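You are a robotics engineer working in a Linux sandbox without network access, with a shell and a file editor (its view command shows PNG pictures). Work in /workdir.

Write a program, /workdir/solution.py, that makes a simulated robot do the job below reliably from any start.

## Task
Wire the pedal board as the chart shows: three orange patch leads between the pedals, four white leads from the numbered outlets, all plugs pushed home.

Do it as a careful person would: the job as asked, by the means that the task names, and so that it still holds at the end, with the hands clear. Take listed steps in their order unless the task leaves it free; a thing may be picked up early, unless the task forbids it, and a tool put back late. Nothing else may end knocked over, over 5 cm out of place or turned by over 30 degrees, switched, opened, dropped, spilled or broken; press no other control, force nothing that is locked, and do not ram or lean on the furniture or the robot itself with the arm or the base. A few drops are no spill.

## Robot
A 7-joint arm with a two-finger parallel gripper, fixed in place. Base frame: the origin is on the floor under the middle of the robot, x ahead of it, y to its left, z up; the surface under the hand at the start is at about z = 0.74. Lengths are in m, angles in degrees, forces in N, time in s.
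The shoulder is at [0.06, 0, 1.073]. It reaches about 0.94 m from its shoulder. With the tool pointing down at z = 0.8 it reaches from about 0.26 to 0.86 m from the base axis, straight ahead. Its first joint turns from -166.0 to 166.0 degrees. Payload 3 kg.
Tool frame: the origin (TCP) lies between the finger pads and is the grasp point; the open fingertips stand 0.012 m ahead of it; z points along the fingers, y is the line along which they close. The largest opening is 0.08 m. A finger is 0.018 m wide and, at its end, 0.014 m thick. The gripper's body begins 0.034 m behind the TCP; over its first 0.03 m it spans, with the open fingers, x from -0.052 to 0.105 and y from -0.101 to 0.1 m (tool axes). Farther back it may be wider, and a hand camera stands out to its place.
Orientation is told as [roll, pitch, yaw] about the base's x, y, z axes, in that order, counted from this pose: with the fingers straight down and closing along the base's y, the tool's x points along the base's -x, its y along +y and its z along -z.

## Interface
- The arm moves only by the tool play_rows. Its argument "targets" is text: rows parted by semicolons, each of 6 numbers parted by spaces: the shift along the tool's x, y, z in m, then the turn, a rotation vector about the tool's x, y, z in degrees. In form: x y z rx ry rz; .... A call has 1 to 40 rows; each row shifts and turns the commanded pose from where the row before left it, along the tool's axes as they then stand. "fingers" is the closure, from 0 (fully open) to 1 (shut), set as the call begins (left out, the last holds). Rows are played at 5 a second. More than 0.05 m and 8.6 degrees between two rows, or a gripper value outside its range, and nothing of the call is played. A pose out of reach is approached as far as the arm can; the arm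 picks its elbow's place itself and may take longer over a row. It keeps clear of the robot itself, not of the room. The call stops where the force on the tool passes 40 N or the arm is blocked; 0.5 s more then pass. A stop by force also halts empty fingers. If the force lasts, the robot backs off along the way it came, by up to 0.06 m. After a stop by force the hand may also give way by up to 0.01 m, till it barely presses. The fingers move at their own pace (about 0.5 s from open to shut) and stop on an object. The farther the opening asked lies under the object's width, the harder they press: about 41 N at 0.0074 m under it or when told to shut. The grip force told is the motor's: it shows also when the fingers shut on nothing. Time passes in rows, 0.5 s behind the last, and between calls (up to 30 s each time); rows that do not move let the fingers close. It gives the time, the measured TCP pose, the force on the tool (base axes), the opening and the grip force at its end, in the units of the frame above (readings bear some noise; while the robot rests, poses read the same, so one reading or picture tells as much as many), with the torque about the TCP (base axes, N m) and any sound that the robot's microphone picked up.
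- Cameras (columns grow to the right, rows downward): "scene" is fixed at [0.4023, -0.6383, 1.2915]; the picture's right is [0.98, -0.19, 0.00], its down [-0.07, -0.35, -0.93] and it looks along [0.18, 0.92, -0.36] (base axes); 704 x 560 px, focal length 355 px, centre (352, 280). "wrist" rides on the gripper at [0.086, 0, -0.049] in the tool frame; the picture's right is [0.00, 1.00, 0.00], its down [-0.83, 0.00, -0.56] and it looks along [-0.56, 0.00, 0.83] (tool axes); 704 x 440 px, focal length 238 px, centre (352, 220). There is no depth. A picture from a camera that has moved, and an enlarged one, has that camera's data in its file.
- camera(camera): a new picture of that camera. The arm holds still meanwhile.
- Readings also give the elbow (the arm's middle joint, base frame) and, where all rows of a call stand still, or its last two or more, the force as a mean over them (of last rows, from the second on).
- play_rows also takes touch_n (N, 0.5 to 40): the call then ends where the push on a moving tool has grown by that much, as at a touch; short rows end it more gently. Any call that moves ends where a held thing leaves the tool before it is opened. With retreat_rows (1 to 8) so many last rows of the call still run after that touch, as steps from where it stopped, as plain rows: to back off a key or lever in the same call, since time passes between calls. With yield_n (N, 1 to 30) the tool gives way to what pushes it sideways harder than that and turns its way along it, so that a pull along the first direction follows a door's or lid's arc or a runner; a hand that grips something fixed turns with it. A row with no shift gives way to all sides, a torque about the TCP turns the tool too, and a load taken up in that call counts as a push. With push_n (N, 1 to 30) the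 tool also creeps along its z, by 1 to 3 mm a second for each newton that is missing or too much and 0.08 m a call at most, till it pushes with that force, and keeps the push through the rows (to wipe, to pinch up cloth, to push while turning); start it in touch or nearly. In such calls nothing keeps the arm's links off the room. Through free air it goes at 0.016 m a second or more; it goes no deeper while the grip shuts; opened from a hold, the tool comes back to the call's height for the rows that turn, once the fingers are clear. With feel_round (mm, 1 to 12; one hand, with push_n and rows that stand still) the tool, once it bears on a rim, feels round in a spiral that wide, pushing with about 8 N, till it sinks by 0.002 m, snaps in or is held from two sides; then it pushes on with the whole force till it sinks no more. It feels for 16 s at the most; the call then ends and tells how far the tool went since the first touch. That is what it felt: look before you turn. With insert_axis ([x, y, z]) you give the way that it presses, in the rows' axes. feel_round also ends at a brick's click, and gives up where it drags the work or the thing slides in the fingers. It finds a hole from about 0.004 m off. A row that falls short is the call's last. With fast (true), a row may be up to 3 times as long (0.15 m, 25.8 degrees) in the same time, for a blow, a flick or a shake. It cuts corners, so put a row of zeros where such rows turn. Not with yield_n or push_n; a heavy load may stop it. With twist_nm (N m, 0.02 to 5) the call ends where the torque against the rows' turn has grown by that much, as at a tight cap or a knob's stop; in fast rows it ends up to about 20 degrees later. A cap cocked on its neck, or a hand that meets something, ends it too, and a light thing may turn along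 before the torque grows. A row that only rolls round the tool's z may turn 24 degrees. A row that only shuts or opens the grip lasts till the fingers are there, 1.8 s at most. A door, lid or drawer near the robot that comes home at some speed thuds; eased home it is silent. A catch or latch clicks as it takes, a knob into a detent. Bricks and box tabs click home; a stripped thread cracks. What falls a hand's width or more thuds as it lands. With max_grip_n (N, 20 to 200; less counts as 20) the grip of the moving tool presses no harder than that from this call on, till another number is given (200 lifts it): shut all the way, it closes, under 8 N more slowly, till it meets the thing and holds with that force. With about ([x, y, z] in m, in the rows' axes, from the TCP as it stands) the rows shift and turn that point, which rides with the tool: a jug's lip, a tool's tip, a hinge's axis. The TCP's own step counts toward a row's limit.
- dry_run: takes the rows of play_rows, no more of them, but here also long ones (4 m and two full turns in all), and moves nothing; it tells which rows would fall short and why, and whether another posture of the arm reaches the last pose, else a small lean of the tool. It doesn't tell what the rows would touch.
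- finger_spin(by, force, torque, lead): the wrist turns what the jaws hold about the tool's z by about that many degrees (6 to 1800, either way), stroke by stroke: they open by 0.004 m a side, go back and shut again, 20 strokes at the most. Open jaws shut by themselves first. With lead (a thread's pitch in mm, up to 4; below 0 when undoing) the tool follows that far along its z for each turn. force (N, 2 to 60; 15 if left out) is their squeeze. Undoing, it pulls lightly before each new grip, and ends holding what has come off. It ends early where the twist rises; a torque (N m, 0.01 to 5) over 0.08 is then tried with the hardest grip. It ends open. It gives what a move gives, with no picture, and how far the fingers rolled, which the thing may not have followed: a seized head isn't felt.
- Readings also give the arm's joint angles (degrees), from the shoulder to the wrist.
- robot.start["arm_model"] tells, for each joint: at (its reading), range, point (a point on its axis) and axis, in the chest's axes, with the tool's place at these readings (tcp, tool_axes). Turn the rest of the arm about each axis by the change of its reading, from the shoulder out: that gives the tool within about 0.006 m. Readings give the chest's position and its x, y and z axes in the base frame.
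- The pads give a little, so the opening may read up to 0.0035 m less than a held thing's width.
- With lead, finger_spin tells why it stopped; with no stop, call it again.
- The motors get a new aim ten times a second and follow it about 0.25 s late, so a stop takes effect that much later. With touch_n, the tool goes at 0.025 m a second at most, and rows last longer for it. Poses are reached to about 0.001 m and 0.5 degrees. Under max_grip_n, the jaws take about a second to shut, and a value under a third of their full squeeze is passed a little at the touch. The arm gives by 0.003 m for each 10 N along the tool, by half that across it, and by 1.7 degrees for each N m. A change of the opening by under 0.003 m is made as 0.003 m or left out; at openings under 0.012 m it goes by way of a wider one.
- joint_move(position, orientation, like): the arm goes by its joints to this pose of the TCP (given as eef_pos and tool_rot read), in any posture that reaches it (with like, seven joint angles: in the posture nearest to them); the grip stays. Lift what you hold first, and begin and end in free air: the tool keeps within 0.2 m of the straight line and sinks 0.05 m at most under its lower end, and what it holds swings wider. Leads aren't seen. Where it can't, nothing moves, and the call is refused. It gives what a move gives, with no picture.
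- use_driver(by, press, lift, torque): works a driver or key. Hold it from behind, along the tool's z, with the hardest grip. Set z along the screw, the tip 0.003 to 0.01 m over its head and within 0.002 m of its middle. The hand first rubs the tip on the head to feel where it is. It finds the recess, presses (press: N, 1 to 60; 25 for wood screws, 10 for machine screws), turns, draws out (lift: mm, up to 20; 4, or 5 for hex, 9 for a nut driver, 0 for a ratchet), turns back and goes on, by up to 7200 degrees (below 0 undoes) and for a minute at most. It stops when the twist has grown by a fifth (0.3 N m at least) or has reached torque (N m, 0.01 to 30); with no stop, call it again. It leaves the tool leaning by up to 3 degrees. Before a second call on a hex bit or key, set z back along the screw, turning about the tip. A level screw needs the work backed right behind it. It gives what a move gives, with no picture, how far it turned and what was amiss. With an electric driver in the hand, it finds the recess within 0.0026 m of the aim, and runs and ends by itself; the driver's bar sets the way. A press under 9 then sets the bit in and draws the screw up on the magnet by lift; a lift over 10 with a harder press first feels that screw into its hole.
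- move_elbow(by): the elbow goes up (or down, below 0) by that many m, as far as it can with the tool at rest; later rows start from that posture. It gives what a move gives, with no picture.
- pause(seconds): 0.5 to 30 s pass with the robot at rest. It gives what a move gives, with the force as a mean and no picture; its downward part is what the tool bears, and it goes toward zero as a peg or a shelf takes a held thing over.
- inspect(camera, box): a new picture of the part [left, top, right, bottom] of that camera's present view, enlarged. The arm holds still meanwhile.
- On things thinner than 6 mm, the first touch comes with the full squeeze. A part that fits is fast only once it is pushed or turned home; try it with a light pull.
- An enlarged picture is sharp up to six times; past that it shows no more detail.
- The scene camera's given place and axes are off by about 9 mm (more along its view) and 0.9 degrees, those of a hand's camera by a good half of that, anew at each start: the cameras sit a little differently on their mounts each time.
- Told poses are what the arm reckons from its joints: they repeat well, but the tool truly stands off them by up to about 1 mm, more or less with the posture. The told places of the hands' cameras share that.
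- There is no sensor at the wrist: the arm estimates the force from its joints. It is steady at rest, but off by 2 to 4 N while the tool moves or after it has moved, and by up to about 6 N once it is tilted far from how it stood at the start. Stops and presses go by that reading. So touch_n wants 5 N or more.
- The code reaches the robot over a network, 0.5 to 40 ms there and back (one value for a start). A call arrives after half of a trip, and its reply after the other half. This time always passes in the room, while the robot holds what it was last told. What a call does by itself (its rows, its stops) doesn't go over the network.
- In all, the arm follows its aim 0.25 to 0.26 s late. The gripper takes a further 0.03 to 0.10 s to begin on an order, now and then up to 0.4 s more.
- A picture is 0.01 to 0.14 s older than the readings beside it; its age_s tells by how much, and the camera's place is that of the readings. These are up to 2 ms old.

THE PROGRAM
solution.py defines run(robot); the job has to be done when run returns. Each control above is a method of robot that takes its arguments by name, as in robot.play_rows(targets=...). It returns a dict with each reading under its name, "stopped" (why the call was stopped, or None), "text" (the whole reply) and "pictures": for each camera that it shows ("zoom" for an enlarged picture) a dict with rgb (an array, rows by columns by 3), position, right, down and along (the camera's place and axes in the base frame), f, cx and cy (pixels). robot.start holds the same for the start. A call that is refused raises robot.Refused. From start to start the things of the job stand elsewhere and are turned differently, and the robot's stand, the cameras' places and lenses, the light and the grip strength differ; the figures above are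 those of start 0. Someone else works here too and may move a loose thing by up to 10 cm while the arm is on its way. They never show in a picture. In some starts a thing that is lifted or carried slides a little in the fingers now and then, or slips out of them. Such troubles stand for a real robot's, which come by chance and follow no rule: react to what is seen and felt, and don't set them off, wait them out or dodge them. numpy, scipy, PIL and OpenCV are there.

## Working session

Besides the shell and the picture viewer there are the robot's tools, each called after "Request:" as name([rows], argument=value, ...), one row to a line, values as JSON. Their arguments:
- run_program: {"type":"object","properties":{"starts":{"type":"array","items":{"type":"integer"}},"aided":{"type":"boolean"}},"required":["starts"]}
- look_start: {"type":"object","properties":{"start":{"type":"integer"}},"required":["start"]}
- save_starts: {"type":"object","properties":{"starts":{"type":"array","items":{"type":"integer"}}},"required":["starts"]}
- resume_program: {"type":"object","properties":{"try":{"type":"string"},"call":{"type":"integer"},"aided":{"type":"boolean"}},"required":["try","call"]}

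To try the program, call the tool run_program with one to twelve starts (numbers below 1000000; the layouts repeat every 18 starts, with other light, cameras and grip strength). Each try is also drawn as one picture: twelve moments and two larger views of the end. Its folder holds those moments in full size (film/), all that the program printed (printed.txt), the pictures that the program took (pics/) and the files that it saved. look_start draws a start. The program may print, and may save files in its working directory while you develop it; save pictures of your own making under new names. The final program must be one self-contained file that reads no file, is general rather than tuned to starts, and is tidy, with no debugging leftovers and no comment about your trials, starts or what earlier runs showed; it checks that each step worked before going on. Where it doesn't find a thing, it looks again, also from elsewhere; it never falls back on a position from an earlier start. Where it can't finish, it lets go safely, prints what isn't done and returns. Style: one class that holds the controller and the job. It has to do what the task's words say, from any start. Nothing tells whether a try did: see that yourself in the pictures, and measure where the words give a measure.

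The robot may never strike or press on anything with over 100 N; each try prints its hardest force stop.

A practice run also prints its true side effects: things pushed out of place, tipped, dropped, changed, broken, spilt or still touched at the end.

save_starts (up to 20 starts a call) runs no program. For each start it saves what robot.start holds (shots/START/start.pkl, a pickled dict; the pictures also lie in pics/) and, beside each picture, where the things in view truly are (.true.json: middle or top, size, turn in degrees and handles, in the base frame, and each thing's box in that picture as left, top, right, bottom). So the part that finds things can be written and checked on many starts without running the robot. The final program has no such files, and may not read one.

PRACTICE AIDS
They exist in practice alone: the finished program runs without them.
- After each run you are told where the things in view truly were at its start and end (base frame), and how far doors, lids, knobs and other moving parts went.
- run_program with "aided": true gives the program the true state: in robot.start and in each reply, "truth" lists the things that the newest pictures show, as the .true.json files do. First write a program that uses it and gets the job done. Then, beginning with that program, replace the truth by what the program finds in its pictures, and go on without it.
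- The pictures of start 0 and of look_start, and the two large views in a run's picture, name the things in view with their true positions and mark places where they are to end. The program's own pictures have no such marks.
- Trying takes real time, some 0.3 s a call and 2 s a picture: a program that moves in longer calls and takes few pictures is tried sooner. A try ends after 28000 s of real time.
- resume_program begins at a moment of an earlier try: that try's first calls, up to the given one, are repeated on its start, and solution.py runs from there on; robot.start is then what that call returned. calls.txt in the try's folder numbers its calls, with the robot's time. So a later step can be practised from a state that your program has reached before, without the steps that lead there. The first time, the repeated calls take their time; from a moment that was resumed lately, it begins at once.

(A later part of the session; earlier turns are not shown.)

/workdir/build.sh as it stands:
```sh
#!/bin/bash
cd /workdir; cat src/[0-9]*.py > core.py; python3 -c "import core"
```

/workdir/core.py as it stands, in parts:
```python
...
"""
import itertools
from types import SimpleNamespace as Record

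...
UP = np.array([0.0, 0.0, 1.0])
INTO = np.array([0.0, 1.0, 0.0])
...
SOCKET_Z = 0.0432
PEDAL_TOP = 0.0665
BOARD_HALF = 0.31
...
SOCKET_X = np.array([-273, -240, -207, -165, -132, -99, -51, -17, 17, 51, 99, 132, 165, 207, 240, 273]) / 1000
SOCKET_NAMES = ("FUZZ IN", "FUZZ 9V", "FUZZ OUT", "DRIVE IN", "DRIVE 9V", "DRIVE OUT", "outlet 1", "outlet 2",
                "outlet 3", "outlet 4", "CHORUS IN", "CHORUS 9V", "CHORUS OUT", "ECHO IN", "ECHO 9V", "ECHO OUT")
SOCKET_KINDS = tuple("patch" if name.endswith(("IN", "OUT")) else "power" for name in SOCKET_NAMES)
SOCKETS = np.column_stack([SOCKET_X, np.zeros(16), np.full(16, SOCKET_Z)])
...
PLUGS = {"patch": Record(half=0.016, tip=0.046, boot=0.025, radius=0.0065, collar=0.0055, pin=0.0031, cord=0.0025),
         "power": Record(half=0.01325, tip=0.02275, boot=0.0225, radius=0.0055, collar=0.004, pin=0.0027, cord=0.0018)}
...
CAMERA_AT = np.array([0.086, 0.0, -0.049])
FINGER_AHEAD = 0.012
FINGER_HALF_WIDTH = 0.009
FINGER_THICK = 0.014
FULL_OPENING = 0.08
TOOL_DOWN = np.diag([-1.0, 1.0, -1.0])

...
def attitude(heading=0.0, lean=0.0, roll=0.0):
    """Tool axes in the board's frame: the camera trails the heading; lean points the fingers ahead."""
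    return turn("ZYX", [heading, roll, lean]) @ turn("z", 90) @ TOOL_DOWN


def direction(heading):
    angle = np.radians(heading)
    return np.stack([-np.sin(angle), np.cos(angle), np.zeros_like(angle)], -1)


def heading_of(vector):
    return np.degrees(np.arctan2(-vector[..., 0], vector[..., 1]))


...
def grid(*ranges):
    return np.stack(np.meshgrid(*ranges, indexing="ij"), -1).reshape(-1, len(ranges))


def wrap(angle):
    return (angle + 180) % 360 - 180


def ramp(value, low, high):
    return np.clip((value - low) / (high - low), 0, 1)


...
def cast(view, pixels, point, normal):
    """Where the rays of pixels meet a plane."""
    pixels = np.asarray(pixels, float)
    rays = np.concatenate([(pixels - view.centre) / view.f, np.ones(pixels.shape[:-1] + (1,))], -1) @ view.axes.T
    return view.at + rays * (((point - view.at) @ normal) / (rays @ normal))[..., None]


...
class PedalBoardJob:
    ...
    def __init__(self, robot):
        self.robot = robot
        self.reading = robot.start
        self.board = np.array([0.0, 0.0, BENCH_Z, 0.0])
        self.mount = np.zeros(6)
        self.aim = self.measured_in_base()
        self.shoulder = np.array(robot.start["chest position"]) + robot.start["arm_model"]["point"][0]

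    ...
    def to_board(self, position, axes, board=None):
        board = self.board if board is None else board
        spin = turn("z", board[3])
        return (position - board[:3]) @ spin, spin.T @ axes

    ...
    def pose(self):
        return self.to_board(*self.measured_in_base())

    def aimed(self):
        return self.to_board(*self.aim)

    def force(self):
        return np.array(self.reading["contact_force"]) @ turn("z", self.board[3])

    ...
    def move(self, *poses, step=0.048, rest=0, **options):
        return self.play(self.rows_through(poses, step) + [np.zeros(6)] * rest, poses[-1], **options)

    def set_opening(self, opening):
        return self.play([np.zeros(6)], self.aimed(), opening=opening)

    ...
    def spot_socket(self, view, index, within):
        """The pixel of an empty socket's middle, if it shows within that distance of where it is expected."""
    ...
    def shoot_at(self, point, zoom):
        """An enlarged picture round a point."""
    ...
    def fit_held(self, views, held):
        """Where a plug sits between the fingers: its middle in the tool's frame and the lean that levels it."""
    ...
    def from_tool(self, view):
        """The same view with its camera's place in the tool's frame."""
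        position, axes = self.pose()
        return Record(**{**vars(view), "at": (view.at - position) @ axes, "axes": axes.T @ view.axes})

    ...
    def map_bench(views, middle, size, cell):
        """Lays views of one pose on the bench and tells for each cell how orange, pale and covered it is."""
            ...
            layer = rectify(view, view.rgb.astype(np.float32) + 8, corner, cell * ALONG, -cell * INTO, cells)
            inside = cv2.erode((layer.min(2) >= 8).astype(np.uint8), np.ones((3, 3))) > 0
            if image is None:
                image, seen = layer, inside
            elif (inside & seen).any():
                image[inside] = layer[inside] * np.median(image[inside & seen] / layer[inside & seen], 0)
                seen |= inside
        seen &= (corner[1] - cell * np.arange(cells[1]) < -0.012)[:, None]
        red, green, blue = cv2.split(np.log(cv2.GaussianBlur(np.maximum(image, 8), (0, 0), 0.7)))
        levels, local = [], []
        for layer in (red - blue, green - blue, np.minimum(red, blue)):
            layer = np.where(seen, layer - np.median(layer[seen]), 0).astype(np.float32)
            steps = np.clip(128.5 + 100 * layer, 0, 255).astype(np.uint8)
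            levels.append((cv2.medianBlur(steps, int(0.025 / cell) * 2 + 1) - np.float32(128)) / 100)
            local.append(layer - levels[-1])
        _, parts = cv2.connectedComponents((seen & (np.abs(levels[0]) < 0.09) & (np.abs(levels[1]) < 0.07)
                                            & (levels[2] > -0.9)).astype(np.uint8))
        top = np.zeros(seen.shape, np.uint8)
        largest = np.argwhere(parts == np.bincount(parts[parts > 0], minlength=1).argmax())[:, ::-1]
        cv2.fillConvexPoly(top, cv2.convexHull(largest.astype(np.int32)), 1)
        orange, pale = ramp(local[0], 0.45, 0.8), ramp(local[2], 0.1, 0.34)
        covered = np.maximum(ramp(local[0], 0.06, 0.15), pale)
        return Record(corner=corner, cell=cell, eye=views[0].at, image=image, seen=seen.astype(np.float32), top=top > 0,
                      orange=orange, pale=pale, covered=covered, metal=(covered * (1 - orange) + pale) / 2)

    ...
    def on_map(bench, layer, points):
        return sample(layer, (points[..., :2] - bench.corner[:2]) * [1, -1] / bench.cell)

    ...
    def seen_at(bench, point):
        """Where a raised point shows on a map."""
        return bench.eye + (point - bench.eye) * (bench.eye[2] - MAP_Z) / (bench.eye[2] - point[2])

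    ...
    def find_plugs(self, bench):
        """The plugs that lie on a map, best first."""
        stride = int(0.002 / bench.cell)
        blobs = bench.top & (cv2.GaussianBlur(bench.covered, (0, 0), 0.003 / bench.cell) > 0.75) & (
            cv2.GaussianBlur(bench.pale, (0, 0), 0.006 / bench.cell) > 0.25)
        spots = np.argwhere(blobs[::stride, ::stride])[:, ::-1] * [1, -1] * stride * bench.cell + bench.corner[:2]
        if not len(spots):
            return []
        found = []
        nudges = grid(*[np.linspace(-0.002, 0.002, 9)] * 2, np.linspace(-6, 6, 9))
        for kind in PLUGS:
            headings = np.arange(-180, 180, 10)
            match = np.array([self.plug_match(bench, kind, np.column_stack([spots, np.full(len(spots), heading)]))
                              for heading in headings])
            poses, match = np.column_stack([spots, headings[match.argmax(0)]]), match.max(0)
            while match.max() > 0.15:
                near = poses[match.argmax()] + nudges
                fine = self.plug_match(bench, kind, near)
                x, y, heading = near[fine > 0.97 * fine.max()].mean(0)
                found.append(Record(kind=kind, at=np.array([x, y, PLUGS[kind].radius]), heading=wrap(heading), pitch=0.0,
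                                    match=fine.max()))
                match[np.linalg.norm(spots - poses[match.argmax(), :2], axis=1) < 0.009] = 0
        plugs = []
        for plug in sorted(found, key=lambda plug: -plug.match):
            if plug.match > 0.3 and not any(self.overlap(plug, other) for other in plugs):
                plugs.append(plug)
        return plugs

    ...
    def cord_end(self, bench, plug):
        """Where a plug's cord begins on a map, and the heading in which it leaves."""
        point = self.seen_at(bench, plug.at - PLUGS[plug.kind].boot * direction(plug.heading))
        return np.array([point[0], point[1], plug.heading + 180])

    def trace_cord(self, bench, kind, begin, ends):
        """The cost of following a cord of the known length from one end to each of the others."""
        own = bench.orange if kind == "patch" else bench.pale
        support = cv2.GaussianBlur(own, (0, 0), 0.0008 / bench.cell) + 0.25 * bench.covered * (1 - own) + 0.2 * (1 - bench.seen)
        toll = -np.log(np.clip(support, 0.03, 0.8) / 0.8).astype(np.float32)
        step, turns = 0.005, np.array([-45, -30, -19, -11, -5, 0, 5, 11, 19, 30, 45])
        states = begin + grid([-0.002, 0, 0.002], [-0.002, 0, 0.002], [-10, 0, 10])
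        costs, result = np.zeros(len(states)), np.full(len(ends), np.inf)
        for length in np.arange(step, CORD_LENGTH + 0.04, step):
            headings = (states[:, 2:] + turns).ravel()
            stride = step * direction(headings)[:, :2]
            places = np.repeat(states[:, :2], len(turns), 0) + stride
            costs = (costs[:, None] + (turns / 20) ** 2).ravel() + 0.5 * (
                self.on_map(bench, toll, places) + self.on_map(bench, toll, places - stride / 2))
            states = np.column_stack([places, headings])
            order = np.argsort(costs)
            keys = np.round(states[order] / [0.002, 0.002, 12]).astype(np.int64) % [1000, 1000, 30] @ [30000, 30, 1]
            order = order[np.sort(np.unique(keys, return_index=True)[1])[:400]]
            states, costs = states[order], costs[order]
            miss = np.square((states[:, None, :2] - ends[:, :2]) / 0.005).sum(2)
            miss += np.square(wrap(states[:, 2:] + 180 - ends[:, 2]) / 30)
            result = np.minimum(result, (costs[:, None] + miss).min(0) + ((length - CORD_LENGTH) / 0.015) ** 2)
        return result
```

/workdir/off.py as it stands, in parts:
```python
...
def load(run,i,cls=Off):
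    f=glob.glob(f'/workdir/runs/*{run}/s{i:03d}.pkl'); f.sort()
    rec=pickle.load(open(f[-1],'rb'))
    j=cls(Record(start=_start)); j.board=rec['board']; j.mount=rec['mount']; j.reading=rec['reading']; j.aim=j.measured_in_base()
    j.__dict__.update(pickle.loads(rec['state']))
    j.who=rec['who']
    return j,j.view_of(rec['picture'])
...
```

View /workdir/tmp/a.png

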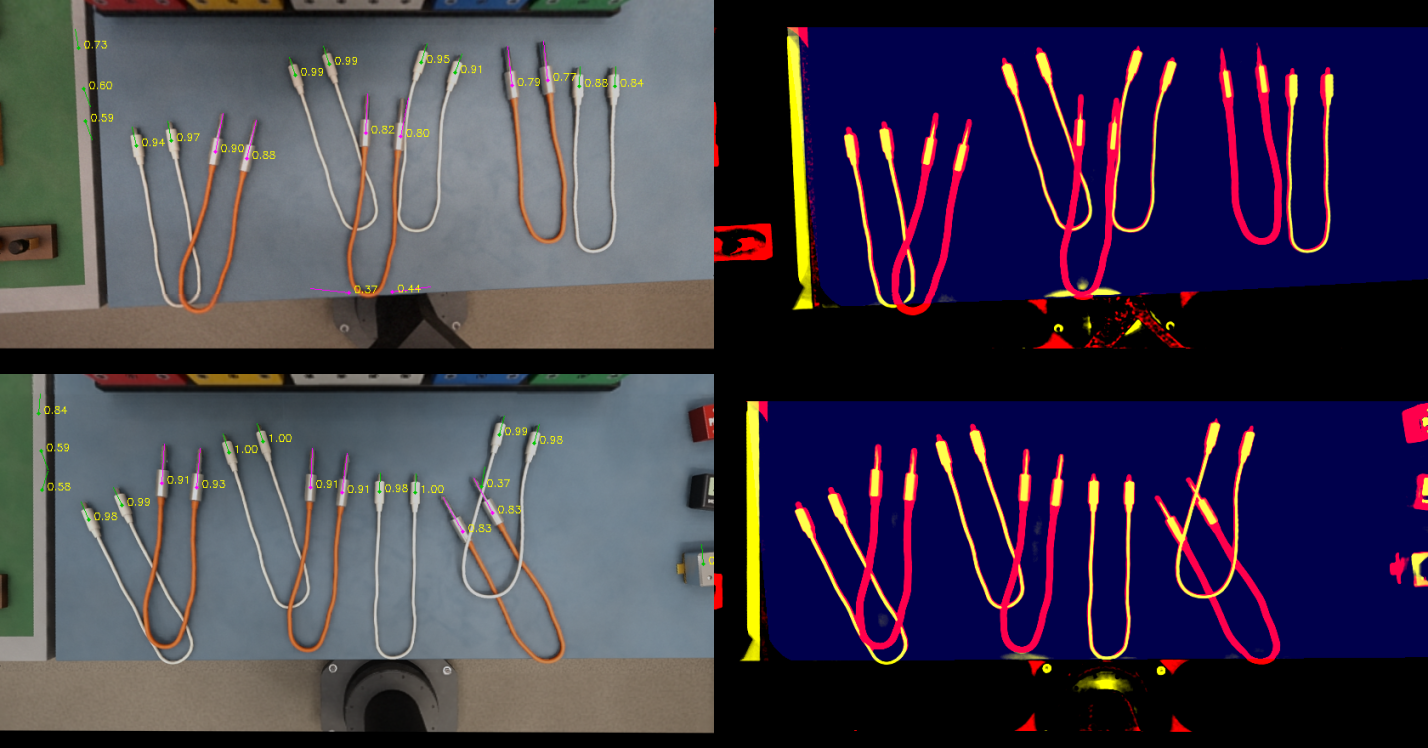

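```bash
cd /workdir && python3 - <<'E'
s=open('src/40_leads.py').read()
a=s.index('        levels, local = [], []'); b=s.index('        orange, pale = ramp(local[0]')
s=s[:a]+'''        local, plain, bare = [], seen, seen
        for layer, within in ((red - blue, 0.09), (green - blue, 0.07), (np.minimum(red, blue), 0.9)):
            layer = np.where(seen, layer - np.median(layer[seen]), 0).astype(np.float32)
            steps = np.clip(128.5 + 100 * layer, 0, 255).astype(np.uint8)
            level = (cv2.medianBlur(steps, int(0.025 / cell) * 2 + 1) - np.float32(128)) / 100
            local.append(layer - level)
            plain, bare = plain & (np.abs(level) < within), bare & (np.abs(layer) < within)
        _, parts = cv2.connectedComponents(plain.astype(np.uint8))
        bare = bare & (parts == np.bincount(parts[plain], minlength=1).argmax()) & (np.abs(local[2]) < 0.15)
        bare = cv2.morphologyEx(bare.astype(np.uint8), cv2.MORPH_OPEN, np.ones((int(0.012 / cell),) * 2))
        top = np.zeros(seen.shape, np.uint8)
        if bare.any():
            cv2.fillConvexPoly(top, cv2.convexHull(cv2.findNonZero(bare)), 1)
'''+s[b:]
s=s.replace('''        red, green, blue = cv2.split''','''        red, green, blue = cv2.split''').replace('[1])[:400]]','[1])[:250]]')
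s+='''    def pair_plugs(self, bench, kind, plugs):
        """Pairs loose plugs, and those of half-made wires, by their cords and by how they were paired before."""
        wires = [wire for wire in self.wires if SOCKET_KINDS[wire[0]] == kind and not self.home.issuperset(wire)]
        ends = [self.seated(index) for wire in wires for index in wire if index in self.home]
        fixed = len(ends)
        ends += [plug for plug in plugs if plug.kind == kind][:2 * len(wires) - fixed + 3]
        if not wires or len(ends) < 2:
            return []
        cords = np.array([self.cord_end(bench, plug) for plug in ends])
        traces = np.array([self.trace_cord(bench, kind, cord, cords) for cord in cords])
        traces = np.minimum(traces, traces.T)
        before = np.array([next((number for number, lead in enumerate(self.leads) for end in lead.ends
                                 if end.kind == kind and np.linalg.norm(end.at - plug.at) < 0.012), np.nan) for plug in ends])
        doubts = np.array([-12 * np.log(min(plug.match / 0.8, 1)) for plug in ends])
        costs = np.minimum(traces, 50) + doubts + doubts[:, None]
        costs += np.nan_to_num(12 * (before != before[:, None]) - 6 + 0 * (before + before[:, None]))
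        costs[:fixed, :fixed] = np.inf

        @functools.cache
        def cheapest(left, count):
            if count == 0 or len(left) < 2:
                return 62 * count, ()
            first, rest = left[0], left[1:]
            options = [cheapest(rest, count)] if first >= fixed else [(62 + cheapest(rest, count - 1)[0], cheapest(rest, count - 1)[1])]
            for second in rest:
                cost, pairs = cheapest(tuple(other for other in rest if other != second), count - 1)
                options.append((cost + costs[first, second], pairs + ((first, second),)))
            return min(options)

        return [Record(kind=kind, ends=sorted([ends[a], ends[b]], key=lambda plug: plug.at[0]), trace=traces[a, b])
                for a, b in cheapest(tuple(range(len(ends))), len(wires))[1]]

    @staticmethod
    def seated(index):
        """The plug as it sits when it is home in a socket."""
        kind = SOCKET_KINDS[index]
        return Record(kind=kind, at=SOCKETS[index] - PLUGS[kind].half * INTO, heading=0.0, pitch=0.0, match=1.0, socket=index)

    def look_over(self, x=0.0, y=-0.17):
        """Maps the bench from above that place and brings the list of leads up to date."""
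        axes = attitude(0, -22)
        self.move((np.array([x, y, 0.4]) - axes @ CAMERA_AT, axes), rest=1)
        views = [self.shoot()] + [self.shoot_at(np.array([side, -0.16, 0]), 2.1) for side in (-0.19, 0.19)]
        self.bench = self.map_bench(views, (0, -0.2), (0.84, 0.44), 0.001)
        plugs = self.find_plugs(self.bench)
        self.leads = [lead for kind in PLUGS for lead in self.pair_plugs(self.bench, kind, plugs)]

'''
s=s.replace("pitch=0.0,\n                                    match=fine.max()))","pitch=0.0,\n                                    match=fine.max(), socket=None))")
open('src/40_leads.py','w').write(s)
s=open('src/00_head.py').read()
s=s.replace('import itertools\n','import functools\nimport itertools\n')
s=s.replace('''TOOL_DOWN = np''','''MAX_STRETCH = 0.695
CARRY_Z = 0.075
TOOL_DOWN = np''')
open('src/00_head.py','w').write(s)
s=open('src/10_arm.py').read()
s=s.replace('''        self.shoulder = np''','''        self.wires, self.leads, self.home, self.bench = [], [], set(), None
        self.shoulder = np''')
open('src/10_arm.py','w').write(s)
E
cat > src/50_grasp.py <<'E'
    # ------------------------------------------------------------------ taking a plug

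    def stretch(self, position, axes):
        """How far the wrist is from the shoulder."""
        wrist = position - 0.2104 * axes[:, 2] - self.to_board(self.shoulder, axes)[0]
        lengthwise = wrist @ axes[:, 2]
        return np.hypot(lengthwise, np.linalg.norm(wrist - lengthwise * axes[:, 2]) - 0.088)

    def headroom(self, position, axes, opening):
        """The least height of the hand above the board, the plugs in it and, for all but the fingers, the leads."""
        half = opening / 2
        fingers = grid([-0.01, 0, 0.01], [-half - 0.015, -half, half, half + 0.015], [FINGER_AHEAD, 0])
        body = np.vstack([grid([-0.012, 0.012], [-half - 0.026, half + 0.026], [-0.018]),
                          grid([-0.02, -0.01, 0, 0.01, 0.02], np.linspace(-0.1, 0.1, 41), [-0.036]),
                          grid([-0.026, 0.026], np.linspace(-0.102, 0.102, 5), [-0.06]),
                          grid([-0.053], [-0.035, 0, 0.035], [-0.044]), grid([0.097], [-0.02, 0.02], [-0.047]),
                          grid([0.114], [-0.02, 0.02], [-0.07])])
        x, y, z = (position + np.vstack([fingers, body]) @ axes.T).T
        ground = np.r_[np.full(len(fingers), -1.0), np.full(len(body), 0.012)]
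        for front, height in ((-0.01, 0.023), (-0.002, PEDAL_TOP + 0.001), (0.04, 0.09)):
            ground[(y > front) & (np.abs(x) < BOARD_HALF + 0.005)] = height
        for index in self.home:
            shape = PLUGS[SOCKET_KINDS[index]]
            near = (np.abs(x - SOCKET_X[index]) < shape.radius + 0.001) & (y > -2 * shape.half - 0.003)
            ground[near] = np.maximum(ground[near], SOCKET_Z + shape.radius + 0.001)
        return (z - ground).min()

    def socket_attitude(self, index, lean):
        """The tool's axes for pushing a plug into a socket, rolled as far as reach calls for."""
        side = np.sign(self.to_board(self.shoulder, np.eye(3))[0][0] - SOCKET_X[index])
        for roll in range(9):
            axes = attitude(0, lean, side * roll)
            if self.stretch(SOCKETS[index] - 0.015 * INTO, axes) < MAX_STRETCH:
                break
        return axes

    @staticmethod
    def grasp_pose(plug, lean, along):
        """The pose in which the fingertips stand on the bench, or as far under the plug, round that place of it."""
        slant = np.radians(lean)
        radius = PLUGS[plug.kind].radius
        rise = FINGER_AHEAD * np.cos(slant) + FINGER_HALF_WIDTH * abs(np.sin(slant)) + 0.0003
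        position = plug.at + direction(plug.heading) * (along - (rise - radius) * np.tan(slant))
        position[2] = rise + max(0, plug.at[2] + along * np.sin(np.radians(plug.pitch)) - radius - 0.0015)
        return position, attitude(plug.heading, lean)

    def clutter(self, bench, plug):
        """Returns a function: the area (mm^2) of other things under fingers that stand round a place of the plug."""
        shape = PLUGS[plug.kind]
        along, sideways = np.meshgrid(np.arange(-80, 100) / 1000, np.arange(-35, 36) / 1000, indexing="ij")
        forward = direction(plug.heading)
        spots = self.seen_at(bench, plug.at) + along[..., None] * forward + sideways[..., None] * np.cross(forward, UP)
        radius = np.select([along < -shape.half - 0.002, along < shape.half + 0.002, along < shape.tip + 0.003],
                           [0.004, shape.radius, shape.pin], -1)
        others = np.where(np.abs(sideways) > radius + 0.002, self.on_map(bench, bench.covered, spots) > 0.6, 0)
        return lambda place, opening: others[(np.abs(along - place) < FINGER_HALF_WIDTH + 0.0015)
                                             & (np.abs(sideways) < opening / 2 + FINGER_THICK + 0.001)].sum()

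    def plan_grasp(self, bench, plug, index):
        """The cheapest way to take a plug for a socket.  Where cords are in the way, the fingers land beside
        them and push them off on their way along the plug."""
        shape = PLUGS[plug.kind]
        clutter = self.clutter(bench, plug)
        wide = 2 * shape.radius + 0.008
        landings = [(abs(along + 0.002) * 150 + (wide - opening) * 200, along, along, opening)
                    for along in (-0.002, 0.001, -0.005, -0.008) for opening in (wide, wide - 0.003)]
        for place in np.arange(-0.06, shape.tip + 0.03, 0.003):
            opening = wide - 0.002 if abs(place) < shape.half + 0.012 else 0.013 if place < shape.tip + 0.012 else 0.002
            landings.append((2.5 + abs(place) * 60, -0.002, place, opening))
        landings = sorted((cost + min(clutter(place, opening) / 6, 10 + cost), *rest, place, opening)
                          for cost, *rest, place, opening in landings)
        best = None
        for lean in (0, 3, 6, 9, 12, 15, 18, 21, 24, -6, -12):
            short = max(self.stretch(SOCKETS[index] - 0.015 * INTO, self.socket_attitude(index, lean)),
                        self.stretch(*self.grasp_pose(plug, lean, 0))) - MAX_STRETCH
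            for cost, along, place, opening in landings:
                cost += (lean / 15) ** 2 + max(short, 0) * 400
                if best is not None and cost >= best.cost:
                    break
                grasp, landing = self.grasp_pose(plug, lean, along), self.grasp_pose(plug, lean, place)
                if min(self.headroom(*grasp, wide), self.headroom(*landing, wide)) > 0:
                    best = Record(cost=cost, lean=lean, grasp=grasp, landing=landing, opening=opening, wide=wide)
        return best

    def look_close(self, plug):
        """Finds a plug again from straight above; returns it with the view and its map, or None if it has gone."""
        axes = attitude(0, -15)
        self.move((plug.at * [1, 1, 0] + 0.2 * UP - axes @ CAMERA_AT, axes), rest=1)
        view = self.shoot_at(plug.at, 2.2)
        bench = self.map_bench([view], plug.at, (0.24, 0.2), 0.0005)
        near = [other for other in self.find_plugs(bench) if other.kind == plug.kind
                and np.linalg.norm(other.at - plug.at) < 0.015 and abs(wrap(other.heading - plug.heading)) < 30]
        return (near[0], view, bench) if near else None

    def holding(self, kind):
        return -0.0036 < self.reading["finger_gap"] - 2 * PLUGS[kind].radius < 0.0005

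    def let_go(self, opening=0.02):
        """Opens the fingers a little and rises clear of the board."""
        self.set_opening(max(opening, self.reading["finger_gap"] + 0.005))
        position, axes = self.aimed()
        self.move((np.r_[position[:2], max(position[2] + 0.02, 0.1)], axes), rest=1)

    def take(self, plug, index):
        """Grasps a plug that lies on the bench; returns how it is held, or None."""
        found = self.look_close(plug)
        if found is None:
            return None
        plug, view, bench = found
        plan = self.plan_grasp(bench, plug, index)
        if plan is None:
            return None
        self.move((plan.grasp[0] + 0.065 * UP, plan.grasp[1]), rest=1, opening=plan.opening)
        exact = self.fit_lying([view, self.shoot_at(plug.at, 2.5)], plug)
        if exact.match < 0.3:
            return None
        plug = exact
        plan = self.plan_grasp(bench, plug, index) or plan
        position, axes = plan.landing
        self.move((position + 0.06 * UP, axes), (position + 0.012 * UP, axes), opening=plan.opening)
        self.move(plan.landing, touch_n=10)
        if np.linalg.norm(plan.grasp[0] - position) > 0.001:
            self.set_opening(plan.wide)
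            self.move(plan.grasp, touch_n=15)
        position, axes = self.pose()
        self.set_opening(0)
        if not self.holding(plug.kind):
            self.let_go()
            return None
        return Record(kind=plug.kind, at=(plug.at - position) @ axes * [1, 0, 1], lean=plan.lean - plug.pitch)

E
cat > src/60_plug.py <<'E'
    # ------------------------------------------------------------------ plugging in

    def carry(self, held, *poses, step=0.03):
        """Moves with a plug in the hand and tells whether it is still there."""
        return self.move(*poses, step=step, rest=1) and self.holding(held.kind)

    def shoot_held(self, held):
        position, axes = self.pose()
        return self.shoot_at(position + axes @ held.at, 3.2)

    def lift(self, held):
        """Draws a grasped plug out from under what may lie across its pin, and up."""
        position, axes = self.aimed()
        forward = direction(heading_of(-axes[:, 0]))
        back = position - 0.012 * forward + 0.012 * UP
        back[1] = min(back[1], -0.02 - PLUGS[held.kind].tip * forward[1])
        return [(back, axes), (np.r_[back[:2], max(CARRY_Z, back[2])], axes)]

    def line_up(self, held, index, way):
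        """Brings a plug before a socket and measures both; returns how it is held and the socket's place."""
        shape = PLUGS[held.kind]
        level = self.socket_attitude(index, held.lean)
        far = np.array([SOCKET_X[index], -0.092 - shape.half, CARRY_Z]), attitude(0, min(held.lean, 4))
        if not self.carry(held, *way, far, step=self.pace):
            return None
        view = self.shoot_held(held)
        pixel = self.spot_socket(view, index, 0.003)
        socket = SOCKETS[index] if pixel is None else cast(view, pixel, SOCKETS[index], INTO)
        views = [self.from_tool(view)]
        near = socket - (shape.tip + 0.022) * INTO - level @ held.at
        if not self.carry(held, (np.r_[near[:2], CARRY_Z - 0.008] - 0.012 * INTO, level), (near, level), step=self.pace):
            return None
        views.append(self.from_tool(self.shoot_held(held)))
        return self.fit_held(views, held), socket

    def depth(self, held):
        """How far the held plug's tip is past the sockets' face."""
        position, axes = self.pose()
        return (position + axes @ held.at)[1] + PLUGS[held.kind].tip

    def push_in(self, held, index, socket):
        """Feeds a plug into its socket and pushes until it snaps; returns 'home', 'stuck' or 'missed'."""
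        shape = PLUGS[held.kind]
        pin = shape.tip - shape.half
        axes = self.socket_attitude(index, held.lean)
        mouth = socket - shape.tip * INTO - axes @ held.at
        self.move((mouth - 0.012 * INTO, axes), (mouth - 0.004 * INTO, axes), step=0.01)
        mouth = mouth - 0.7 * (self.pose()[0] - self.aimed()[0]) * [1, 0, 1]
        self.move((mouth + (0.004 + 0.3 * pin) * INTO, axes), touch_n=12)
        if self.depth(held) < 0.002:
            return "missed"
        for over in np.arange(0.003, 0.0181, 0.003):
            self.move((mouth + (pin + over) * INTO, axes), touch_n=38)
            snapped = "snap" in self.reading["text"]
            if snapped or not self.holding(held.kind) or self.force()[1] < -37:
                break
        self.move((mouth + min(self.depth(held), pin) * INTO, axes))
        return "home" if snapped else "stuck"

    def plug_in(self, plug, index):
        """Takes a plug and pushes it home in a socket; tells whether that worked."""
        held = self.take(plug, index)
        if held is None:
            return False
        way, outcome = self.lift(held), "missed"
        for nudge in ((0, 0), (0, 0), (0, 1.5), (0, -1.5), (1.5, 0), (-1.5, 0)):
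            lined = self.line_up(held, index, way)
            if lined is None:
                break
            held, socket = lined
            outcome = self.push_in(held, index, socket + np.array([nudge[0], 0, nudge[1]]) / 1000)
            if outcome != "missed":
                break
            way = [(self.aimed()[0] - 0.025 * INTO, self.aimed()[1])]
        self.let_go(2 * PLUGS[held.kind].radius + 0.006)
        if outcome == "home":
            self.home.add(index)
            vars(plug).update(vars(self.seated(index)))
        return outcome == "home"

E
cat > src/70_job.py <<'E'
    # ------------------------------------------------------------------ the job

    def next_step(self):
        """The plug to take next and its socket, or None."""
        options = []
        for kind in PLUGS:
            leads = [lead for lead in self.leads if lead.kind == kind]
            for lead in leads:
                for fixed, loose in (lead.ends, lead.ends[::-1]):
                    if fixed.socket is not None:
                        index = next(sum(wire) - fixed.socket for wire in self.wires if fixed.socket in wire)
                        plan = self.plan_grasp(self.bench, loose, index)
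                        if plan is not None:
                            options.append((plan.cost - 20 + self.failures[index] * 4, loose, index))
            leads = [lead for lead in leads if all(end.socket is None for end in lead.ends)]
            wires = [wire for wire in self.wires if SOCKET_KINDS[wire[0]] == kind and self.home.isdisjoint(wire)]
            leads.sort(key=lambda lead: lead.ends[0].at[0] + lead.ends[1].at[0])
            wires.sort(key=lambda wire: SOCKET_X[list(wire)].sum())
            for lead, wire in zip(leads, wires):
                plans = [self.plan_grasp(self.bench, end, index) for end, index in zip(lead.ends, wire)]
                costs = [25 if plan is None else plan.cost for plan in plans]
                for end, index, plan, cost in zip(lead.ends, wire, plans, costs):
                    if plan is not None:
                        options.append((cost + 0.5 * sum(costs) + 40 * np.ptp(SOCKET_X[list(wire)]) + self.failures[index] * 4
                                        + 10 * abs(end.at[0] - SOCKET_X[index]), end, index))
        return min(options, key=lambda option: option[0])[1:] if options else None

    def work(self):
        self.survey_board()
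        self.wires = [(1, 7), (2, 3), (4, 6), (5, 10), (9, 11), (12, 13), (8, 14)]
        self.failures = np.zeros(16)
        idle = 0
        while len(self.home) < 14 and self.failures.sum() < 8 and idle < 3:
            self.look_over(*((0, -0.17), (0.12, -0.2), (-0.12, -0.2))[idle])
            step = self.next_step()
            idle = idle + 1 if step is None else 0
            if step is not None and not self.plug_in(*step):
                self.failures[step[1]] += 1
        self.look_over()
E
./build.sh
cat > devjob.py <<'E'
import sys,time,pickle,json,os,inspect; sys.path.insert(0,'/workdir')
from core import *
import core
np.set_printoptions(precision=2,suppress=True,linewidth=200)
SKIP=('time','eef_pos','tool_rot','contact_force','moment','finger_gap','grip_force','joint angles','elbow','chest position','chest axes','mean force',"joints allow a turn about the tool's z of",'stops so far')
def fp(p): return '%s(%.0f,%.0f,%.1f|%.0f%s m%.2f)'%(p.kind[:2],*(p.at*1e3),p.heading,',%.0f'%p.pitch if p.pitch else '',p.match) if getattr(p,'socket',None) is None else 'S%d'%p.socket
def fh(h): return 'held(%.1f,%.1f,%.1f lean %.1f m%.2f)'%(*(h.at*1e3),h.lean,getattr(h,'match',0))
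def caller(skip):
    f=sys._getframe(2)
    while f.f_code.co_name in skip: f=f.f_back
    return f.f_code.co_name
class Spy:
    def __init__(s,robot): s.r=robot; s.start=robot.start; s.truth=None; s.Refused=robot.Refused
    def __getattr__(s,n):
        def call(**k):
            r=getattr(s.r,n)(**k)
            if n in('camera','inspect'): s.truth=r.get('truth')
            return r
        return call
class Dev(PedalBoardJob):
    KEEP=('home','leads','wires','dheld','dplug','dindex','failures')
    def __init__(s,robot):
        super().__init__(Spy(robot)); s.t0=time.time(); s.f=open('log.txt','w'); s.nshot=0
    def say(s,*a):
        print(*a,file=s.f,flush=True)
    def play(s,rows,goal,opening=None,**o):
        t=time.time(); ok=super().play(rows,goal,opening=opening,**o); r=s.reading
        p,R=s.pose()
        extra=[l[:60] for l in r['text'].split('\n') if l.split(':')[0] not in SKIP]
        s.say('    [%s] t%.0f n%d'%(caller(('move','set_opening','play','carry')),r['time'],len(rows)),'at',(p*1e3).round(1),'err',((p-goal[0])*1e3).round(1),'%.1f'%np.degrees(Rotation.from_matrix(R@goal[1].T).magnitude()),'F',s.force().round(0),'gap %.1f'%(r['finger_gap']*1e3),'q4 %.0f'%r['joint angles'][3],*([o] if o else []),*extra,'r%.0f'%(time.time()-t))
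        return ok
    def shoot(s,box=None):
        v=super().shoot(box); who=caller(('shoot_at','shoot_held','<listcomp>'))
        rec=dict(picture=v.picture,who=who,board=s.board.copy(),mount=s.mount.copy(),truth=s.robot.truth or [],reading={k:x for k,x in s.reading.items() if k not in('pictures','truth')},
                 state=pickle.dumps({k:x for k,x in s.__dict__.items() if k in s.KEEP}))
        pickle.dump(rec,open('s%03d.pkl'%s.nshot,'wb')); s.say('    shot',s.nshot,who); s.nshot+=1
        return v
    def survey_board(s):
        r=super().survey_board(); s.say('SURVEY',r,s.board*[1e3,1e3,1e3,1],s.mount[:3]*1e3,np.degrees(s.mount[3:])); return r
    def look_over(s,*a):
        n=s.nshot; super().look_over(*a); s.say('OVER s%d'%n,' '.join('%s-%s:%.0f'%(fp(l.ends[0]),fp(l.ends[1]),l.trace) for l in s.leads))
    def plug_in(s,plug,index):
        s.dplug=plug; s.dindex=index; d=fp(plug); s.say('STEP',d,'->',index,SOCKET_NAMES[index],'s%d'%s.nshot)
        r=super().plug_in(plug,index); s.say('RESULT',index,r,'t %.0f real %.0f'%(s.reading['time'],time.time()-s.t0)); return r
    def look_close(s,plug):
        r=super().look_close(plug); s.say('  close',r and fp(r[0])); return r
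    def fit_lying(s,*a,**k):
        r=super().fit_lying(*a,**k); s.say('  lying',fp(r)); return r
    def plan_grasp(s,b,p,i):
        r=super().plan_grasp(b,p,i)
        if caller(())=='take': s.say('  plan',r and 'cost %.1f lean %d slide %.0f open %.0f'%(r.cost,r.lean,(r.grasp[0]-r.landing[0])@direction(p.heading)*1e3,r.opening*1e3))
        return r
    def take(s,*a):
        r=super().take(*a); s.dheld=r; s.say('  take',r and fh(r),'gap %.1f'%(s.reading['finger_gap']*1e3)); return r
    def line_up(s,held,index,way):
        r=super().line_up(held,index,way)
        s.say('  lined',r and (fh(r[0]),((r[1]-SOCKETS[index])*1e3).round(1).tolist()))
        if r: s.dheld=r[0]
        return r
    def push_in(s,held,index,socket):
        r=super().push_in(held,index,socket); p,R=s.pose(); s.say('  push',r,'tip',((p+R@held.at+PLUGS[held.kind].tip*INTO-socket)*1e3).round(1)); return r
    def let_go(s,*a):
        super().let_go(*a)
        if caller(())=='plug_in': s.shoot_at(SOCKETS[s.dindex]-0.015*INTO,3.2)
E
cat > solution.py <<'E'
import sys; sys.path.insert(0,'/workdir')
from devjob import *
START=int(os.getcwd().split('start')[-1])
def run(robot):
    j=Dev(robot); j.pace=(0.04,0.01)[(START//18)%2]; j.work()
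E
cat > tmp/h.py <<'E'
import sys; sys.path.insert(0,'/workdir')
from off import *
for s in (8,32,18,10,6):
    run=f'008_start{s}'; V=[load(run,i)[1] for i in (7,5,6)]; j=load(run,7)[0]
    j.wires=[(1, 7), (2, 3), (4, 6), (5, 10), (9, 11), (12, 13), (8, 14)]; j.failures=np.zeros(16)
    t=time.process_time(); j.bench=b=j.map_bench(V,(0,-0.2),(0.84,0.44),0.001); P=j.find_plugs(b)
    for rep in range(1): j.leads=[l for k in PLUGS for l in j.pair_plugs(b,k,P)]
    t1=time.process_time()
    print(s,len(P),' '.join('%s-%s:%.0f'%(fp(l.ends[0]),fp(l.ends[1]),l.trace) for l in j.leads))
    st=j.next_step(); print('  ',fp(st[0]),st[1],'cpu %.1f %.1f'%(t1-t,time.process_time()-t1))
    print('  ',[(lambda r:r and '%.1f/%d/%.0f'%(r.cost,r.lean,(r.grasp[0]-r.landing[0])@direction(e.heading)*1e3))(j.plan_grasp(b,e,7)) for l in j.leads for e in l.ends])
E
python3 tmp/h.py
```

```text
8 17 pa(9,-137,6.5|-2 m0.83)-pa(51,-141,6.5|-9 m0.82):7 pa(182,-80,6.5|7 m0.82)-pa(224,-74,6.5|7 m0.84):7 pa(-168,-158,6.5|-11 m0.91)-pa(-131,-166,6.5|-13 m0.90):7 po(-262,-152,5.5|12 m0.90)-po(-220,-145,5.5|11 m0.95):14 po(261,-82,5.5|-2 m0.96)-po(303,-81,5.5|-2 m0.95):8 po(-74,-69,5.5|18 m0.98)-po(-34,-56,5.5|18 m0.99):14 po(74,-53,5.5|-18 m0.99)-po(115,-65,5.5|-18 m0.98):10
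   pa(182,-80,6.5|7 m0.82) 12 cpu 5.3 0.3
   ['4.5/0/-32', '2.2/0/0', '0.0/0/0', '0.3/0/0', '0.0/0/0', '0.0/0/0', '4.3/0/25', '4.1/0/25', '4.3/0/25', '4.5/6/-32', '0.0/0/0', '0.4/9/0', '0.4/9/0', '0.0/0/0']
32 15 pa(146,-119,6.5|3 m0.85)-pa(189,-117,6.5|2 m0.86):7 pa(-9,-82,6.5|-7 m0.90)-pa(33,-87,6.5|-6 m0.89):7 pa(-177,-110,6.5|5 m0.89)-pa(-138,-106,6.5|3 m0.92):7 po(231,-91,5.5|2 m0.96)-po(273,-89,5.5|1 m0.96):8 po(72,-117,5.5|-11 m0.99)-po(114,-125,5.5|-11 m0.95):9 po(-94,-64,5.5|-4 m0.99)-po(-51,-68,5.5|-6 m0.96):7 po(-261,-139,5.5|18 m0.98)-po(-221,-143,5.5|13 m0.99):8
   pa(189,-117,6.5|2 m0.86) 13 cpu 4.8 0.3
   ['0.5/0/0', '0.0/0/0', '0.0/0/0', '0.0/0/0', '0.0/0/0', '0.0/0/0', '4.1/0/-26', '4.1/0/-26', '0.0/0/0', '0.2/0/0', '2.4/0/0', '0.0/0/0', '4.3/0/28', '4.1/0/25']
18 26 pa(129,-102,6.5|11 m0.83)-pa(171,-95,6.5|11 m0.82):7 pa(-48,-90,6.5|-10 m0.87)-pa(-7,-96,6.5|-13 m0.87):7 pa(-222,-101,6.5|-7 m0.89)-pa(-182,-107,6.5|-9 m0.91):6 po(46,-103,5.5|-5 m0.96)-po(88,-106,5.5|-5 m0.96):8 po(233,-98,5.5|17 m0.99)-po(273,-84,5.5|17 m0.99):8 po(-133,-109,5.5|5 m0.99)-po(-100,-119,5.5|-1 m0.99):9 po(-259,-163,5.5|-2 m1.00)-po(-217,-166,5.5|-2 m1.00):9
   pa(129,-102,6.5|11 m0.83) 12 cpu 6.6 0.2
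   ['0.0/0/0', '0.0/0/0', '0.0/0/0', '0.0/0/0', '2.7/0/0', '0.7/0/0', '0.0/0/0', '2.1/0/0', '4.3/0/22', '4.3/0/28', '3.4/0/0', '1.7/0/0', '4.5/0/-35', '10.0/0/0']
10 14 pa(139,-79,6.5|2 m0.81)-pa(182,-77,6.5|1 m0.82):7 pa(-17,-137,6.5|5 m0.83)-pa(24,-133,6.5|3 m0.86):7 pa(-203,-127,6.5|2 m0.94)-pa(-161,-125,6.5|2 m0.94):7 po(-96,-88,5.5|11 m0.95)-po(-54,-80,5.5|11 m0.95):8 po(256,-130,5.5|33 m0.94)-po(290,-105,5.5|33 m0.95):8 po(-15,-52,5.5|7 m0.97)-po(27,-47,5.5|7 m1.00):10 po(-281,-42,5.5|-4 m1.00)-po(-239,-47,5.5|-6 m1.00):7
   pa(-203,-127,6.5|2 m0.94) 2 cpu 4.6 1.1
   ['0.0/0/0', '0.0/0/0', '10.0/0/0', '10.0/0/0', '0.0/0/0', '0.0/0/0', '0.0/0/0', '0.0/0/0', '3.1/0/0', '3.8/0/19', '0.2/6/0', '0.6/12/0', '4.8/12/25', '4.6/12/22']
6 16 pa(124,-165,6.5|30 m0.83)-pa(159,-143,6.5|29 m0.83):10 pa(-55,-113,6.5|-3 m0.91)-pa(-18,-119,6.5|-7 m0.91):7 pa(-230,-108,6.5|-3 m0.91)-pa(-189,-113,6.5|-5 m0.93):6 po(-316,-151,5.5|25 m0.98)-po(-277,-134,5.5|24 m0.99):15 po(167,-51,5.5|-16 m0.99)-po(208,-61,5.5|-16 m0.98):7 po(26,-118,5.5|-2 m0.98)-po(68,-119,5.5|-2 m1.00):8 po(-151,-72,5.5|17 m1.00)-po(-111,-59,5.5|17 m1.00):11
   pa(-230,-108,6.5|-3 m0.91) 2 cpu 5.0 0.4
   ['4.1/0/-29', '1.8/0/0', '0.0/0/0', '0.0/0/0', '0.0/0/0', '0.0/0/0', '4.3/0/28', '4.1/0/25', '1.5/9/0', '3.5/0/0', '0.0/0/0', '0.0/0/0', '0.2/0/0', '0.0/3/0']
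```

```bash
cd /workdir && python3 - <<'E'
s=open('src/50_grasp.py').read()
s=s.replace('''        others = np.where(np.abs(sideways) > radius + 0.002, self.on_map(bench, bench.covered, spots) > 0.6, 0)
''','''        sight = bench.eye - plug.at
        radius = radius * np.hypot(1, sight @ np.cross(forward, UP) / sight[2]) + 0.001 + 1.5 * bench.cell
        others = (np.abs(sideways) > radius) & (self.on_map(bench, cv2.erode(bench.covered, None), spots) > 0.6)
''')
open('src/50_grasp.py','w').write(s)
E
./build.sh; sed -i 's/^    print(s,len(P),.*$/    print(s,len(P))\n    if s==18: mont([show(b,P),(np.dstack([b.covered,b.pale,b.top*0.3])*255).astype(np.uint8)],"tmp\/a.png",2,scale=0.85)/' tmp/h.py; python3 tmp/h.py
```

```text
8 17
   pa(224,-74,6.5|7 m0.84) 13 cpu 5.4 0.4
   ['4.3/0/-32', '0.0/0/0', '0.0/0/0', '0.0/0/0', '0.0/0/0', '0.0/0/0', '0.0/0/0', '0.0/0/0', '0.0/0/0', '0.0/0/0', '0.0/0/0', '0.4/9/0', '0.4/9/0', '0.0/0/0']
32 15
   pa(189,-117,6.5|2 m0.86) 13 cpu 5.5 0.4
   ['0.0/0/0', '0.0/0/0', '0.0/0/0', '0.0/0/0', '0.0/0/0', '0.0/0/0', '0.0/0/0', '0.0/0/0', '0.0/0/0', '0.0/0/0', '0.0/0/0', '0.0/0/0', '0.0/0/0', '0.0/0/0']
18 26
   pa(-222,-101,6.5|-7 m0.89) 2 cpu 6.7 0.6
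   ['0.0/0/0', '0.0/0/0', '0.0/0/0', '0.0/0/0', '0.0/0/0', '0.0/0/0', '0.0/0/0', '0.0/0/0', '0.0/0/0', '0.0/0/0', '0.0/0/0', '0.0/0/0', '0.0/0/0', '10.0/0/0']
10 14
   pa(-203,-127,6.5|2 m0.94) 2 cpu 4.4 0.8
   ['0.0/0/0', '0.0/0/0', '7.9/0/0', '8.0/0/0', '0.0/0/0', '0.0/0/0', '0.0/0/0', '0.0/0/0', '0.0/0/0', '0.0/0/0', '0.2/6/0', '0.6/12/0', '0.6/12/0', '0.6/12/0']
6 16
   pa(-230,-108,6.5|-3 m0.91) 2 cpu 5.5 0.5
   ['3.4/0/0', '1.4/0/0', '0.0/0/0', '0.0/0/0', '0.0/0/0', '0.0/0/0', '0.0/0/0', '0.0/0/0', '0.6/12/0', '0.0/0/0', '0.0/0/0', '0.0/0/0', '0.0/0/0', '0.0/3/0']
```

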